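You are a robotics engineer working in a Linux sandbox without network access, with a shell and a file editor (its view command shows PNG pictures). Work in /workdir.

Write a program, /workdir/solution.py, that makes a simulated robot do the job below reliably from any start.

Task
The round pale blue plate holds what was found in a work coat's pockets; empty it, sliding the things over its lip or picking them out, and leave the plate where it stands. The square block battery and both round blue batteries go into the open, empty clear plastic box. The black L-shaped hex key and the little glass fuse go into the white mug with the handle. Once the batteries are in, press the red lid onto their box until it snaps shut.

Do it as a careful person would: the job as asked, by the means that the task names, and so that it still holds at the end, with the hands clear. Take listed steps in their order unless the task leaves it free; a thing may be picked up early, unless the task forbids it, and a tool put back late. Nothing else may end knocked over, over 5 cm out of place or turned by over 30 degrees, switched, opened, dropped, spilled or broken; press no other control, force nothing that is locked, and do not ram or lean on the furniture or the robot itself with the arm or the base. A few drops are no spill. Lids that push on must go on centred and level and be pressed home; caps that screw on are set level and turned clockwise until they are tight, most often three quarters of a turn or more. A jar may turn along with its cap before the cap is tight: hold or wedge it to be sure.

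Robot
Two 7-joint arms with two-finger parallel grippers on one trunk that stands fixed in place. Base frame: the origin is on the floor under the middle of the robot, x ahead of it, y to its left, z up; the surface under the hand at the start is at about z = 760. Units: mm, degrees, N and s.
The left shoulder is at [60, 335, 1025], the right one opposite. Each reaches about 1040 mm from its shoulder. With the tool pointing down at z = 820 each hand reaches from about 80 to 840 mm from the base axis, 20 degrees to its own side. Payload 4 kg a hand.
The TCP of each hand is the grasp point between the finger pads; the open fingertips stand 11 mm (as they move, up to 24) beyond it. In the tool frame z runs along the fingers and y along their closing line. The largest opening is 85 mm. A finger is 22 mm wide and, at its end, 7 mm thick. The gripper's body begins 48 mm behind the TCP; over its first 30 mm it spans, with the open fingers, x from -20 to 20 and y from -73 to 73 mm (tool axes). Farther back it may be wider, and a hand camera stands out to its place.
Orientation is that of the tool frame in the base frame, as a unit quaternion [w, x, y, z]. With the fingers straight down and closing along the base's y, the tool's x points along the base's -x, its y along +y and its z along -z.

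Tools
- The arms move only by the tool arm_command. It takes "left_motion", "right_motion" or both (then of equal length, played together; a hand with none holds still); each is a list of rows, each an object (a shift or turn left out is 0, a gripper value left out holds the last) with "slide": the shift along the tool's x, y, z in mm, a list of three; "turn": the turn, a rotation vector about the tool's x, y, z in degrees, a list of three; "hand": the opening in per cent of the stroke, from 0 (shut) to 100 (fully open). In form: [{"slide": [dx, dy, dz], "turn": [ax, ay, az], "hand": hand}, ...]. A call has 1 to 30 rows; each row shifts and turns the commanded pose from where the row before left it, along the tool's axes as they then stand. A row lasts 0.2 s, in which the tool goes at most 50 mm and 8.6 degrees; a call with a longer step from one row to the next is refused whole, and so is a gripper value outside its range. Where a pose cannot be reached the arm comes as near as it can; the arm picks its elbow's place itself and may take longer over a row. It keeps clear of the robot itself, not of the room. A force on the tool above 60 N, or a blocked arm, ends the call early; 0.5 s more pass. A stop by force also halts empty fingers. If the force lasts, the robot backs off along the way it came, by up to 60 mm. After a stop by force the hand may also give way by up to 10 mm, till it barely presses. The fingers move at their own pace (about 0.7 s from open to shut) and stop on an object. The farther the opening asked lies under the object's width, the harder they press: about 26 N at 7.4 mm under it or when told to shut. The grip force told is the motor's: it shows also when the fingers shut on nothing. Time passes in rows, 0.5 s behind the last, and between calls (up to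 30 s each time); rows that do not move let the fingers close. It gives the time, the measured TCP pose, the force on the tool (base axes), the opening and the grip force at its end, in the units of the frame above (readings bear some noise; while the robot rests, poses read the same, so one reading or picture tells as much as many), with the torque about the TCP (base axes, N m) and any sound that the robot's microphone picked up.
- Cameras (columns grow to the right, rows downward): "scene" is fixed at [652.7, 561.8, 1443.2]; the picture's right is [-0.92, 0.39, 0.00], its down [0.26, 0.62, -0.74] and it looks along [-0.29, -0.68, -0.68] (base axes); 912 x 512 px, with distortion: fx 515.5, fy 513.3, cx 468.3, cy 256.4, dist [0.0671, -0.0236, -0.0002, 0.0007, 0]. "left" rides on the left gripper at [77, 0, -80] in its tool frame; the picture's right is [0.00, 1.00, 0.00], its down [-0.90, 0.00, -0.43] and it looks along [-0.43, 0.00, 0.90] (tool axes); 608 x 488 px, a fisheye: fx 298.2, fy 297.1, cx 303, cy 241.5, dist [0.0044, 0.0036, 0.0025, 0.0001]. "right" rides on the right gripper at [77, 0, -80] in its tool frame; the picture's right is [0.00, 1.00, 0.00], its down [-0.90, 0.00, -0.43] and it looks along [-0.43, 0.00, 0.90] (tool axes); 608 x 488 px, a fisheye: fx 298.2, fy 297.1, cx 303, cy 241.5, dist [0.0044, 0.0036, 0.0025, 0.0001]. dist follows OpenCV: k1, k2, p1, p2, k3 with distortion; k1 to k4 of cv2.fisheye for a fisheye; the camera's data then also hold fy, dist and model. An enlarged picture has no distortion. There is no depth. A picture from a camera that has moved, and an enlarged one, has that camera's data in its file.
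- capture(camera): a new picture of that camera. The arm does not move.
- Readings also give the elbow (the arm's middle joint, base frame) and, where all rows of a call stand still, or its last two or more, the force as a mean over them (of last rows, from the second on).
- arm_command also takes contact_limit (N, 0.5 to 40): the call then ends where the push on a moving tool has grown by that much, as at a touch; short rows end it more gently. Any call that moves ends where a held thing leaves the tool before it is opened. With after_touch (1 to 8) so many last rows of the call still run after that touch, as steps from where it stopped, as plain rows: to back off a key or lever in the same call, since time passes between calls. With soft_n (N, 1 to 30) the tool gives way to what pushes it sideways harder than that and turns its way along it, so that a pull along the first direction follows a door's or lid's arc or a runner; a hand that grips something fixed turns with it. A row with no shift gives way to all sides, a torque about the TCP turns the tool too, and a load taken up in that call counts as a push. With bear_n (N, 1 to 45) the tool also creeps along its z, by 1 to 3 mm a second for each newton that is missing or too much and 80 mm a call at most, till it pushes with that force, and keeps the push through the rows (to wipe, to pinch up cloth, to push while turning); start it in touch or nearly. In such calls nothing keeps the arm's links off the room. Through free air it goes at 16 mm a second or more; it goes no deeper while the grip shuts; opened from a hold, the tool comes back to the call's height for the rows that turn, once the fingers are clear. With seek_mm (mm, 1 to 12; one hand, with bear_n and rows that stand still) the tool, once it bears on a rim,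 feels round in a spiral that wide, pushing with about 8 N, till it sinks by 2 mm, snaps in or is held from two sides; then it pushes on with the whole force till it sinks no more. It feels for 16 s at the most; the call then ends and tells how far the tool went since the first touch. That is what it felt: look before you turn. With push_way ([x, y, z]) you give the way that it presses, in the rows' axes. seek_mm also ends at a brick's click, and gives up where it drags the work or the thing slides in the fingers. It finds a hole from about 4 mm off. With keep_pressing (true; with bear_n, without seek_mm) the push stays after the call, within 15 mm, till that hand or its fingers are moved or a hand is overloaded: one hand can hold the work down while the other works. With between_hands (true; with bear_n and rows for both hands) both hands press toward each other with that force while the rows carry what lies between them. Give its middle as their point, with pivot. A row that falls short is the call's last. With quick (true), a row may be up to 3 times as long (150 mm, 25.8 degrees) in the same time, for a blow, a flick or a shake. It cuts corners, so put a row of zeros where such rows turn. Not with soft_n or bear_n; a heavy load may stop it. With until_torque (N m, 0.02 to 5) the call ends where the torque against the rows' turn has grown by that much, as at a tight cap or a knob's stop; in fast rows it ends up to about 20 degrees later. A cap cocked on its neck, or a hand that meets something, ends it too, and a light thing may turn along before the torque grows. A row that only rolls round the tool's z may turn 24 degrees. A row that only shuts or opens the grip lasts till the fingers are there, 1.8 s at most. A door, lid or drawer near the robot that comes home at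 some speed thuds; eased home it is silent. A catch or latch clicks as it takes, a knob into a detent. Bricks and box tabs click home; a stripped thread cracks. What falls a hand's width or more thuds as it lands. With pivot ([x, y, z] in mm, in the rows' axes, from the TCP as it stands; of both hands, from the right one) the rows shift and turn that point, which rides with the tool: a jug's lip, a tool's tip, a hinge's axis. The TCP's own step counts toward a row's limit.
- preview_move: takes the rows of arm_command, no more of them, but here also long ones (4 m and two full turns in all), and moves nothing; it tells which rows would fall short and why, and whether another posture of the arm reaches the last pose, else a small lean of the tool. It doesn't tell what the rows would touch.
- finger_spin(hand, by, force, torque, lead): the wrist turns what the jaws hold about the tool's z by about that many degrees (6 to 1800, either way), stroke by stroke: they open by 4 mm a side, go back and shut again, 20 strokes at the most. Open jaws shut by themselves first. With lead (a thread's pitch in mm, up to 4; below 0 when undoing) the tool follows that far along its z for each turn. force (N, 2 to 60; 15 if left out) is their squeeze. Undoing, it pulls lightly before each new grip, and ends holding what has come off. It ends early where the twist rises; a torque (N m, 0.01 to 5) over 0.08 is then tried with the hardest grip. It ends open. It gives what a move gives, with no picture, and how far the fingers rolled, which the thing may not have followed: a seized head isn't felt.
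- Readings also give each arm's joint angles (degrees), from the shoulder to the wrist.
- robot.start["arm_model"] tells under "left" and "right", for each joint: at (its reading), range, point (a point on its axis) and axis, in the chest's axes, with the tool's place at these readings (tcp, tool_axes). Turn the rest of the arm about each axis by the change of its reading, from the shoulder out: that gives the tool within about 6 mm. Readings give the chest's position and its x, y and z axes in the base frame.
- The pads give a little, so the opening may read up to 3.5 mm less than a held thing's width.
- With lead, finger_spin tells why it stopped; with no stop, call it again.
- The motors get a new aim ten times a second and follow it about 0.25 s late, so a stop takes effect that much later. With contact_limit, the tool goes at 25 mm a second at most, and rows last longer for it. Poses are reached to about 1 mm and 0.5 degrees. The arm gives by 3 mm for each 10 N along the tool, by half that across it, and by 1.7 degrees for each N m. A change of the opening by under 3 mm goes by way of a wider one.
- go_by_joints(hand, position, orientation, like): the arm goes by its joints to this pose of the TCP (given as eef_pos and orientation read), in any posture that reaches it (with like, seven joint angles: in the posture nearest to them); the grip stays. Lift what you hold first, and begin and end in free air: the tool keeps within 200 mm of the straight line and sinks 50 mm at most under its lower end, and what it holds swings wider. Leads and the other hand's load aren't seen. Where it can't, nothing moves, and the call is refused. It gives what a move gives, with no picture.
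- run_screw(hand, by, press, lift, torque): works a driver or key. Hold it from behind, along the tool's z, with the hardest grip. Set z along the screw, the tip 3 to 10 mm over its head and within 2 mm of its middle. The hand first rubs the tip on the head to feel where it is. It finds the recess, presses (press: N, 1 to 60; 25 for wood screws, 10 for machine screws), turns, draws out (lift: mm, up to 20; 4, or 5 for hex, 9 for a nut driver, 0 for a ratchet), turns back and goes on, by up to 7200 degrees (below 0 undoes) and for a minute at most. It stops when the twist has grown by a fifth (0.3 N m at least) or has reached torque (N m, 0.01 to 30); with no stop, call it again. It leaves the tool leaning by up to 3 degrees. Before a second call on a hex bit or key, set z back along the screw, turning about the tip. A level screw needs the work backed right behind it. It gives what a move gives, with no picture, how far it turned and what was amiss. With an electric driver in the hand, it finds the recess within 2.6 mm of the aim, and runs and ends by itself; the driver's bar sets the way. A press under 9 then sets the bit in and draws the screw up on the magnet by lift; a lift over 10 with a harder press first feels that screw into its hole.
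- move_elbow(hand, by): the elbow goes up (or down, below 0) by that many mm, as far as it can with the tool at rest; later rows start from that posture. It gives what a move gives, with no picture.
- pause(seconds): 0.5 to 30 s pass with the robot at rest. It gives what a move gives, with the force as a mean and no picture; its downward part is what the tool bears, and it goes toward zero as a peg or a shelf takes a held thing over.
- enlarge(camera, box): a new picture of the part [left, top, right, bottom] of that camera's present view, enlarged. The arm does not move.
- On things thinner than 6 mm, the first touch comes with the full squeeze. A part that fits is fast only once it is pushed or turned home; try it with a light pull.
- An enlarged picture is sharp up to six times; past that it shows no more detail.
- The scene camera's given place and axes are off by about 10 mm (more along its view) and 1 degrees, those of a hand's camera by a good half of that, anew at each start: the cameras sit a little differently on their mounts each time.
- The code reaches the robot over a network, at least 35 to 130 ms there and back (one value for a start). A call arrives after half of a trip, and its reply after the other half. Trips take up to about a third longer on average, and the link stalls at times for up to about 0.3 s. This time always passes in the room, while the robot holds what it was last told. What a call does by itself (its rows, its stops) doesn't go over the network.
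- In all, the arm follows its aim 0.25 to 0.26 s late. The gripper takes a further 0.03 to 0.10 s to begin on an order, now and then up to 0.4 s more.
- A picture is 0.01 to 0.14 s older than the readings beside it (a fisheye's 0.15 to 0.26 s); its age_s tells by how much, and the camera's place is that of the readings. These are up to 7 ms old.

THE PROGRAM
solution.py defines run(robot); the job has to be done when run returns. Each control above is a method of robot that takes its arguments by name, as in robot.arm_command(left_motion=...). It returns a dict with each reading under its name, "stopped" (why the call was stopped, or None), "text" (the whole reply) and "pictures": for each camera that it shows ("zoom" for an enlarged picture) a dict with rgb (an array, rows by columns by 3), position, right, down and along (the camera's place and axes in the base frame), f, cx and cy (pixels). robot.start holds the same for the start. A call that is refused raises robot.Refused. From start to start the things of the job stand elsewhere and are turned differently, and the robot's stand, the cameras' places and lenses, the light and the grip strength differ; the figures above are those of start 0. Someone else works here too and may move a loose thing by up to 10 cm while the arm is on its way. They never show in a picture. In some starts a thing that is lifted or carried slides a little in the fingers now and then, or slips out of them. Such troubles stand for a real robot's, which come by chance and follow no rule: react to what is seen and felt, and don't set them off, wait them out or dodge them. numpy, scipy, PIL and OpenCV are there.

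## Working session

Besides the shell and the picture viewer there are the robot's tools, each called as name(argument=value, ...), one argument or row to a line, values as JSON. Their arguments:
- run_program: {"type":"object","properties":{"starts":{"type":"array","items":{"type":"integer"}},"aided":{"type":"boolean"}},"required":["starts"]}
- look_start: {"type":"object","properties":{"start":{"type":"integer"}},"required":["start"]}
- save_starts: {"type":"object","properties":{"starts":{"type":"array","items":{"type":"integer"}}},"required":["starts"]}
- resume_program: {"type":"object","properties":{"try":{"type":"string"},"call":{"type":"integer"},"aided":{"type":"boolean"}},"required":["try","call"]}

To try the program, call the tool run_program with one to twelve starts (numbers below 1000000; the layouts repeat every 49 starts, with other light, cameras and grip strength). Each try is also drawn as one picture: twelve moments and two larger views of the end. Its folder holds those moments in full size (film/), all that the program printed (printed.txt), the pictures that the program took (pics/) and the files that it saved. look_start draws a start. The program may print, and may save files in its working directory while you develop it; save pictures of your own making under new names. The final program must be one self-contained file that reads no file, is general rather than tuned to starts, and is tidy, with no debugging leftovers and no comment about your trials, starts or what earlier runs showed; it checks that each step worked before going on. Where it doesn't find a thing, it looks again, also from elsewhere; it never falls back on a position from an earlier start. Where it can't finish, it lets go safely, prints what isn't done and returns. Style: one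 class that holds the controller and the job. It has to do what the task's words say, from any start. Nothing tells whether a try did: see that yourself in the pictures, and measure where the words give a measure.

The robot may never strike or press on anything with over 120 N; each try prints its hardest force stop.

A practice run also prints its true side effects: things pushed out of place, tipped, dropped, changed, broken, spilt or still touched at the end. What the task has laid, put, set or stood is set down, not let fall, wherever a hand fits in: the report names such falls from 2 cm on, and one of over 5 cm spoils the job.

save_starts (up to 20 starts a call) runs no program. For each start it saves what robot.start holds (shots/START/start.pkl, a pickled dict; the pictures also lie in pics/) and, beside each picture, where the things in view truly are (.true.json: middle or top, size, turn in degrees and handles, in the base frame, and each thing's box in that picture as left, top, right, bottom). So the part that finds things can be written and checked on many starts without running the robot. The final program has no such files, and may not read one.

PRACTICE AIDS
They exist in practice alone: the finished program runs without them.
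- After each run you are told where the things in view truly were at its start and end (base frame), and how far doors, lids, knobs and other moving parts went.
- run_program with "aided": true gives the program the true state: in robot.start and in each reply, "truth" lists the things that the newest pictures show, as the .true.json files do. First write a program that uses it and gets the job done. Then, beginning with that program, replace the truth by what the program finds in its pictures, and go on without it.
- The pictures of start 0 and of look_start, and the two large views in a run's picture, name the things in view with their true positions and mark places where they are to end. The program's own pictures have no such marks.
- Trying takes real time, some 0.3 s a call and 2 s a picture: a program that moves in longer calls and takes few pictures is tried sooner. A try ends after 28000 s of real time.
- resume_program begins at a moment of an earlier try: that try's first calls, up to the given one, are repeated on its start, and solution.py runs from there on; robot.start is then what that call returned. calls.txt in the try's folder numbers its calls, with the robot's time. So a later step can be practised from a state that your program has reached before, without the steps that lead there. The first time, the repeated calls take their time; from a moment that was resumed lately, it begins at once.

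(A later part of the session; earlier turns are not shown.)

```bash
cd /workdir/dev; cat p_job.py
```

```text
    # --------------------------------------------------------------- picking

    @staticmethod
    def grasps(thing):
        """The ways to take a thing. Thin ones are pinched by the low corners of leaning fingers."""
        length, width, height = thing.size
        base = thing.at[2] - height / 2
        if thing.kind == 'key':
            ways = [(along - length / 2, turn, pitch, height)
                    for along in (16, 21) for turn, pitch in ((180, 20), (0, -20))]
        elif thing.kind == 'fuse':
            ways = [(along, turn, 20, width) for along in (0, -4, 4) for turn in (0, 180)]
        elif height > 40:
            ways = [(0, turn, 0, width if turn % 180 == 0 else length) for turn in (0, 180, 90, 270)]
        else:
            ways = [(along, turn, 0, width) for along in (0, -7, 7, -13, 13) for turn in (0, 180)]
        for rank, (along, turn, pitch, across) in enumerate(ways):
            angles = (thing.yaw + turn, pitch)
            hang = 0.0 if pitch else max(1.7, height - 22)
            tips = at_height(thing.at + along * heading(thing.yaw), base + hang)
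            place = tips + FINGER * abs(np.sin(np.radians(pitch))) * UP - TIP * attitude(*angles)[:, 2]
            yield SimpleNamespace(thing=thing, place=place, angles=angles, tips=tips, across=across, hang=hang,
                                  opening=across + (9.5 if pitch else 13 if height < 40 else 18), cost=0.15 * rank)

    def best_grasp(self, hand, thing, obstacles):
        """The grasp that best fits into the reach, between the obstacles and on the plate's slope."""
        grasps = list(self.grasps(thing))
        for grasp in grasps:
            (yaw, pitch), half = grasp.angles, grasp.opening / 2
            grasp.cost += 0.5 * strain(hand, grasp.place, grasp.angles) + 0.004 * abs(nearest(yaw - 110 * SIDE[hand], 0))
            for points in obstacles:
                points = points[points[:, 2] > grasp.tips[2]] - grasp.tips
                local = np.abs(points @ attitude(yaw, pitch))
                gaps = np.maximum(local[:, 0] - np.interp(points[:, 2], [35, 36, 72, 100], [FINGER, 22, 22, 40]),
                                  local[:, 1] - np.interp(points[:, 2], [25, 45, 72], [half + 8, half + 33, 73]))
                grasp.cost += 2 * np.clip(2.5 - gaps.min(initial=9), 0, 6)
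            ends = lattice([-FINGER, 0, FINGER], [-half - 7, half + 7], [0])
            ends[:, 2] = -np.sin(np.radians(pitch)) * ends[:, 0]
            ends = grasp.tips + ends @ spin(yaw).T - ends[:, 2].min() * UP
            grasp.cost += max(0.0, np.max(self.ground(ends) - ends[:, 2])) * (3 if pitch else 1)
            grasp.cost += 4 * sum(apart(miss.place, grasp.place) < 3 and abs(nearest(miss.angles[0] - yaw, 0)) < 15
                                  for miss in self.misses)
        return min(grasps, key=lambda grasp: grasp.cost)

    def pick(self, hand, thing, obstacles):
        """Take a thing, looking once more from just above it; tells whether it is held."""
        for _ in range(3):
            grasp = self.best_grasp(hand, thing, obstacles)
            hover = grasp.place - 65 * attitude(*grasp.angles)[:, 2]
            self.travel(hand, hover, grasp.angles, opening=grasp.opening)
            before, thing = thing, self.find_again(self.look(hand), thing)
            if thing is None:
                self.misses.append(grasp)
                return False
            if apart(thing.at, before.at) < 4 and abs(nearest(thing.yaw - before.yaw, 0, 180)) < 8:
                break
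        grasp = min(self.grasps(thing), key=lambda way: np.linalg.norm(way.place - grasp.place)
                    + abs(nearest(way.angles[0] - grasp.angles[0], 0)))
        thin = grasp.angles[1] != 0
        clear = thing.size[2] - grasp.hang + (4 if apart(thing.at, self.plate) < PLATE.flat else 14)
        if (self.settle(hand, grasp.place + clear * UP, grasp.angles, step=20, contact_limit=8)
                and self.lower(hand, grasp.place[2], *((5, 2.5, 1) if thin else (0, 4, 3))) < clear - 2):
            self.grip(hand, grasp.across - (4.5 if thing.kind == 'fuse' else 9))
            self.held[hand], grasp.taken = grasp, (self.place(hand), self.axes(hand))
            if self.holds(hand):
                self.shift(hand, 20 * UP, step=7)
        if not self.holds(hand):
            self.misses.append(grasp)
            self.let_go(hand, grasp.opening)
            self.shift(hand, 60 * UP, step=15)
        return self.holds(hand)

    def carry(self, hand, place, angles, height):
        """Travel with a thing in hand; tells whether it is still held."""
        self.travel(hand, place, angles, max(height, CLEAR))
        return self.holds(hand)

    def put_back(self, hand):
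        """Set down what the hand still holds where it was taken."""
        if self.holds(hand):
            grasp = self.held[hand]
            if self.carry(hand, grasp.place + 40 * UP, grasp.angles, CLEAR + 50):
                self.lower(hand, grasp.place[2], 5, 3, 2)
            self.let_go(hand, grasp.opening)
            self.shift(hand, 60 * UP, step=15)

    # --------------------------------------------------------------- placing

    def put_in_box(self, hand, grasp):
        """Set a battery down on a free part of the box's floor, the fingers closing along the box."""
        yaw = easy_yaw(hand, self.box.yaw + 90)
        if not self.carry(hand, self.box.at + 45 * heading(yaw) + 85 * UP, (yaw, 0), CLEAR):
            return False
        views = self.look(hand)
        if not self.update('box', hand, views):
            return False
        taken = self.blue_in_box(views)
        slots = ((0, 32, -32, 16, -16, 40, -40) if grasp.thing.size[2] > 40
                 else np.array([1, -1, 0.3, -0.3]) * (28 - grasp.across / 2))
        slot = min(slots, key=lambda slot: np.sum(np.abs(taken - slot) < grasp.across / 2 + 8) // 12)
        angles = (nearest(self.box.yaw + 90, yaw, 180), 0)
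        middle = attitude(*angles) @ grasp.taken[1].T @ (grasp.thing.at - grasp.taken[0])
        floor = self.box.at + slot * self.box.axes[:, 0] + (BOX.floor - BOX.rim) * UP
        place = floor + grasp.thing.size[2] / 2 * UP - middle
        self.settle(hand, place + 66 * UP, angles, within=2)
        self.move(hand, place + 22 * UP, step=5, contact_limit=5)
        down = self.lower(hand, place[2], 12, 3, 2) < 25 and self.holds(hand)
        if down:
            self.let_go(hand, grasp.across + 7)
        self.shift(hand, 75 * UP, step=20)
        return down

    def aim_at_mug(self, hand, grasp, yaw):
        """Bring the held thing near the mug; gives a view of both if the mug has stayed in its place."""
        poses = [(self.mug.at + 60 * heading(yaw) + 75 * UP, (yaw, pitch)) for pitch in (grasp.angles[1], 10, 0, 30)]
        place, angles = min(poses, key=lambda pose: strain(hand, *pose))
        if not self.carry(hand, place, angles, place[2]):
            return None
        views = self.look(hand)
        return views[0] if self.update('mug', hand, views) else None

    def put_fuse_in_mug(self, hand, grasp):
        """Lower the fuse into the mug as far as the hand fits, and let it go there."""
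        if self.aim_at_mug(hand, grasp, 90 * SIDE[hand]) is None:
            return False
        leans = [(yaw * SIDE[hand], pitch) for pitch in (0, 6, -6, 12, -12) for yaw in (90, 135, 180)]
        angles = min(leans, key=lambda lean: strain(hand, self.mug.at - 22 * UP, lean))
        place = self.mug.at + 5 * attitude(*angles)[:, 2]
        self.move(hand, place + 50 * UP, angles, step=25)
        self.settle(hand, place + 32 * UP, angles, within=1.5)
        self.move(hand, place - 5 * UP, step=5, contact_limit=4)
        down = self.lower(hand, self.mug.at[2] - 22, 3, 2.5, 2) < 15 and self.holds(hand)
        if down:
            self.shift(hand, 2 * UP)
            self.let_go(hand, grasp.across + 3.5)
        self.shift(hand, 85 * UP, step=20)
        return down

    def put_key_in_mug(self, hand, grasp):
        """Turn the key bend down and stand it on the mug's floor."""
        lean = np.sign(grasp.angles[1])
        yaw = min((yaw * SIDE[hand] + (0 if lean > 0 else 180) for yaw in (100, 120, 140, 80, 160)),
                  key=lambda yaw: sum(strain(hand, self.mug.at + rise * UP, (yaw, -55 * lean)) for rise in (0, 100)))
        view = self.aim_at_mug(hand, grasp, yaw)
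        if view is None:
            return False
        key, sunk = self.key_in_hand(view, grasp)
        angles = (yaw, (max(sunk, 0) - 55) * lean)
        key = key @ attitude(*angles).T
        middle = (key.min(axis=0) + key.max(axis=0)) / 2
        place = at_height(self.mug.at - middle, self.mug.at[2] - MUG.rim + MUG.floor - key[:, 2].min())
        self.shift(hand, 55 * UP)
        if not self.carry(hand, place + 130 * UP, angles, place[2] + 130):
            return False
        self.settle(hand, place + 104 * UP, angles, within=1.5, step=20)
        self.move(hand, place + 15 * UP, step=5, contact_limit=4)
        down = self.lower(hand, place[2], 12, 3, 2) < 25 and self.holds(hand)
        if down:
            self.let_go(hand, 14)
            self.shift(hand, 20 * UP - 40 * self.axes(hand)[:, 2], step=10)
        self.shift(hand, 100 * UP, step=30)
        return down

    def stow(self, kind, count, put):
        """Move the things of a kind to their place, trying again after a miss or a slip."""
        hand, seen, set_down = self.take_turn(getattr(self, HOMES[kind])), 0, 0
        for _ in range(5 + 2 * count):
            thing, obstacles = self.locate(hand, kind)
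            if thing is None:
                if set_down >= count:
                    print(f'Not sure: {NAMES[kind]} went into the {HOMES[kind]} but could not be seen there.')
                return set_down >= count
            if self.pick(hand, thing, obstacles):
                set_down += any(self.holds(hand) and put(hand, self.held[hand]) for _ in range(4))
                self.put_back(hand)
                seen += self.arrived(hand, kind)
            if seen == count:
                return True
        return False

    # ------------------------------------------------------------------- lid

    def lid_grasp(self, hand):
        """The pinch on the middle of a long side's border that is easiest to reach."""
        ways = []
        for side, flip, pitch in product((1, -1), (0, 180), range(20, 50, 5)):
            tips = self.lid.at + self.lid.axes @ [0, side * LID.pinch, LID.recess - LID.top]
            axes = self.lid.axes @ attitude(flip, pitch)
            angles = angles_of(axes)
            place = tips - (TIP - 0.8) * axes[:, 2] + FINGER * axes[:, 0] + 4 * heading(angles[0])
            cost = strain(hand, place, angles) + strain(hand, place + 110 * UP, angles)
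            cost += 0.1 * pitch + 0.02 * abs(nearest(angles[0] - 90 * SIDE[hand], 0)) + 0.02 * place[0]
            cost += 20 * (apart(tips, self.mug.at) < MUG.radius + 50)
            cost += 4 * sum(apart(miss.place, place) < 25 for miss in self.misses)
            ways.append(SimpleNamespace(place=place, angles=angles, across=LID.border, opening=30, cost=cost,
                                        lid=((self.lid.at - place - UP) @ axes, axes.T @ self.lid.axes)))
        return min(ways, key=lambda way: way.cost)

    def pick_lid(self, hand):
        """Pinch the lid's border with the fingers just off the recess, so that it does not tip."""
        grasp = self.lid_grasp(hand)
        hover = grasp.place - 75 * attitude(*grasp.angles)[:, 2]
        self.travel(hand, hover, grasp.angles, max(CLEAR, hover[2]), grasp.opening)
        if not self.update('lid', hand, self.look(hand)):
            return False
        grasp = self.lid_grasp(hand)
        self.travel(hand, grasp.place + 40 * UP, grasp.angles)
        self.settle(hand, grasp.place + 9 * UP, grasp.angles, step=20, contact_limit=8)
        short = self.lower(hand, grasp.place[2], 6, 2)
        self.settle(hand, grasp.place + (short + 1) * UP, within=0.45)
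        self.grip(hand, 8)
        self.held[hand] = grasp
        if self.holds(hand):
            self.grip(hand, 0)
            self.shift(hand, 20 * UP, step=5)
        if not self.holds(hand):
            self.misses.append(grasp)
            self.let_go(hand, 24)
            self.shift(hand, 60 * UP, step=15)
        return self.holds(hand)

    def lid_over_box(self, hand, grasp):
        """Tool pose that has the held lid level, with its skirt on the box's rim."""
        middle, frame = grasp.lid
        poses = [(self.box.at + (LID.top - LID.skirt) * UP - axes @ middle, angles_of(axes))
                 for axes in (spin(self.box.yaw + turn) @ frame.T for turn in (0, 180))]
        return min(poses, key=lambda pose: strain(hand, *pose) + 0.1 * abs(nearest(pose[1][0] - 85 * SIDE[hand], 0)))

    def lay_lid(self, hand, grasp):
        """Carry the lid beside the box, see both once more, and set it down on the rim."""
        place, angles = self.lid_over_box(hand, grasp)
        outward = attitude(*angles) @ grasp.lid[0] * [1, 1, 0]
        beside = place + 2.2 * outward + 60 * heading(angles[0]) + 40 * UP
        if not self.carry(hand, beside, angles, beside[2] + 5):
            return False
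        view, = self.look(hand)
        grasp.lid = self.lid_in_hand(view, grasp)
        view.free *= cv2.dilate(view.tones['red'], disc(7)) < 0.3
        if not self.update('box', hand, [view]):
            return False
        place, angles = self.lid_over_box(hand, grasp)
        self.move(hand, place + 30 * UP, angles, step=25)
        self.settle(hand, place + 13 * UP, angles, within=0.6)
        self.lower(hand, place[2], 6, 3, 2)
        down = self.holds(hand)
        if down:
            self.shift(hand, 0.8 * UP)
            self.let_go(hand, 17)
        self.shift(hand, 30 * UP, step=10)
        return down

    def press_lid(self, hand):
        """Press on the lid's middle, feeling round for its seat if it lies high; tells whether it is home."""
        seat, home = self.box.at[2] + LID.seated + TIP, False
        for _ in range(3):
            angles = (easy_yaw(hand, self.box.yaw), 0)
            self.travel(hand, at_height(self.lid.at, seat + 75) + 30 * heading(angles[0]), angles, opening=0)
            if not self.update('lid', hand, self.look(hand)):
                continue
            if self.lid.at[2] < self.box.at[2] - 5:
                return False
            self.move(hand, at_height(self.lid.at, seat + 25), step=20)
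            if self.lower(hand, seat + 18, 22, 2.5, 2) + 18 > 2:
                self.call('arm_command', **{hand + '_motion': [{}] * 3}, bear_n=12, seek_mm=7)
            if self.place(hand)[2] < seat + 2:
                self.call('arm_command', **{hand + '_motion': [{}] * 8}, bear_n=30)
            home = abs(self.place(hand)[2] - seat + 1.5) < 3
            self.shift(hand, 40 * UP, step=15)
            if home and self.snapped:
                break
        return home

    def close_box(self):
        """Lay the lid on the box and press it home, taking it up again if it slips or lies askew."""
        hand = self.take_turn(self.box)
        for _ in range(7):
            if not self.pick_lid(hand):
                continue
            if any(self.holds(hand) and self.lay_lid(hand, self.held[hand]) for _ in range(4)):
                self.lid = SimpleNamespace(at=self.box.at + 10 * UP, yaw=self.box.yaw, axes=self.box.axes)
                if self.press_lid(hand):
                    return self.snapped
            elif self.holds(hand):
                self.put_back(hand)
            else:
                self.lid.at = self.losses[-1] + (LID.top + 5) * UP
                self.update('lid', hand, self.look_twice(hand, self.lid.at, 220))
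        return False

    # ------------------------------------------------------------------- job

    def take_turn(self, site):
        """The hand on the side of the box or the mug; the other one makes way."""
        hand, other = ('left', 'right') if site.at[1] > self.plate[1] else ('right', 'left')
        self.park(other)
        return hand

    def work(self, to_do):
        """Do the steps in their order, striking each off the list once it is seen to be done."""
        if not self.find_plate():
            print('The plate could not be found.')
            return
        self.survey_bench()
        for kind, count, put in (('cell', 2, self.put_in_box), ('block', 1, self.put_in_box),
                                 ('fuse', 1, self.put_fuse_in_mug), ('key', 1, self.put_key_in_mug)):
            if self.stow(kind, count, put):
                del to_do[kind]
        if 'cell' not in to_do and 'block' not in to_do and self.close_box():
            del to_do['lid']

    def run(self):
        to_do = {kind: f'{name} into the {HOMES[kind]}' for kind, name in NAMES.items()}
        to_do['lid'] = 'the lid onto the box until it snaps shut'
        try:
            self.work(to_do)
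        except self.robot.Refused as refusal:
            print('A call was refused:', refusal)
        for hand in SIDE:
            self.put_back(hand)
            self.park(hand)
        print('Not done: ' + '; '.join(to_do.values()) if to_do else 'Done.')


def run(robot):
    Job(robot).run()
```

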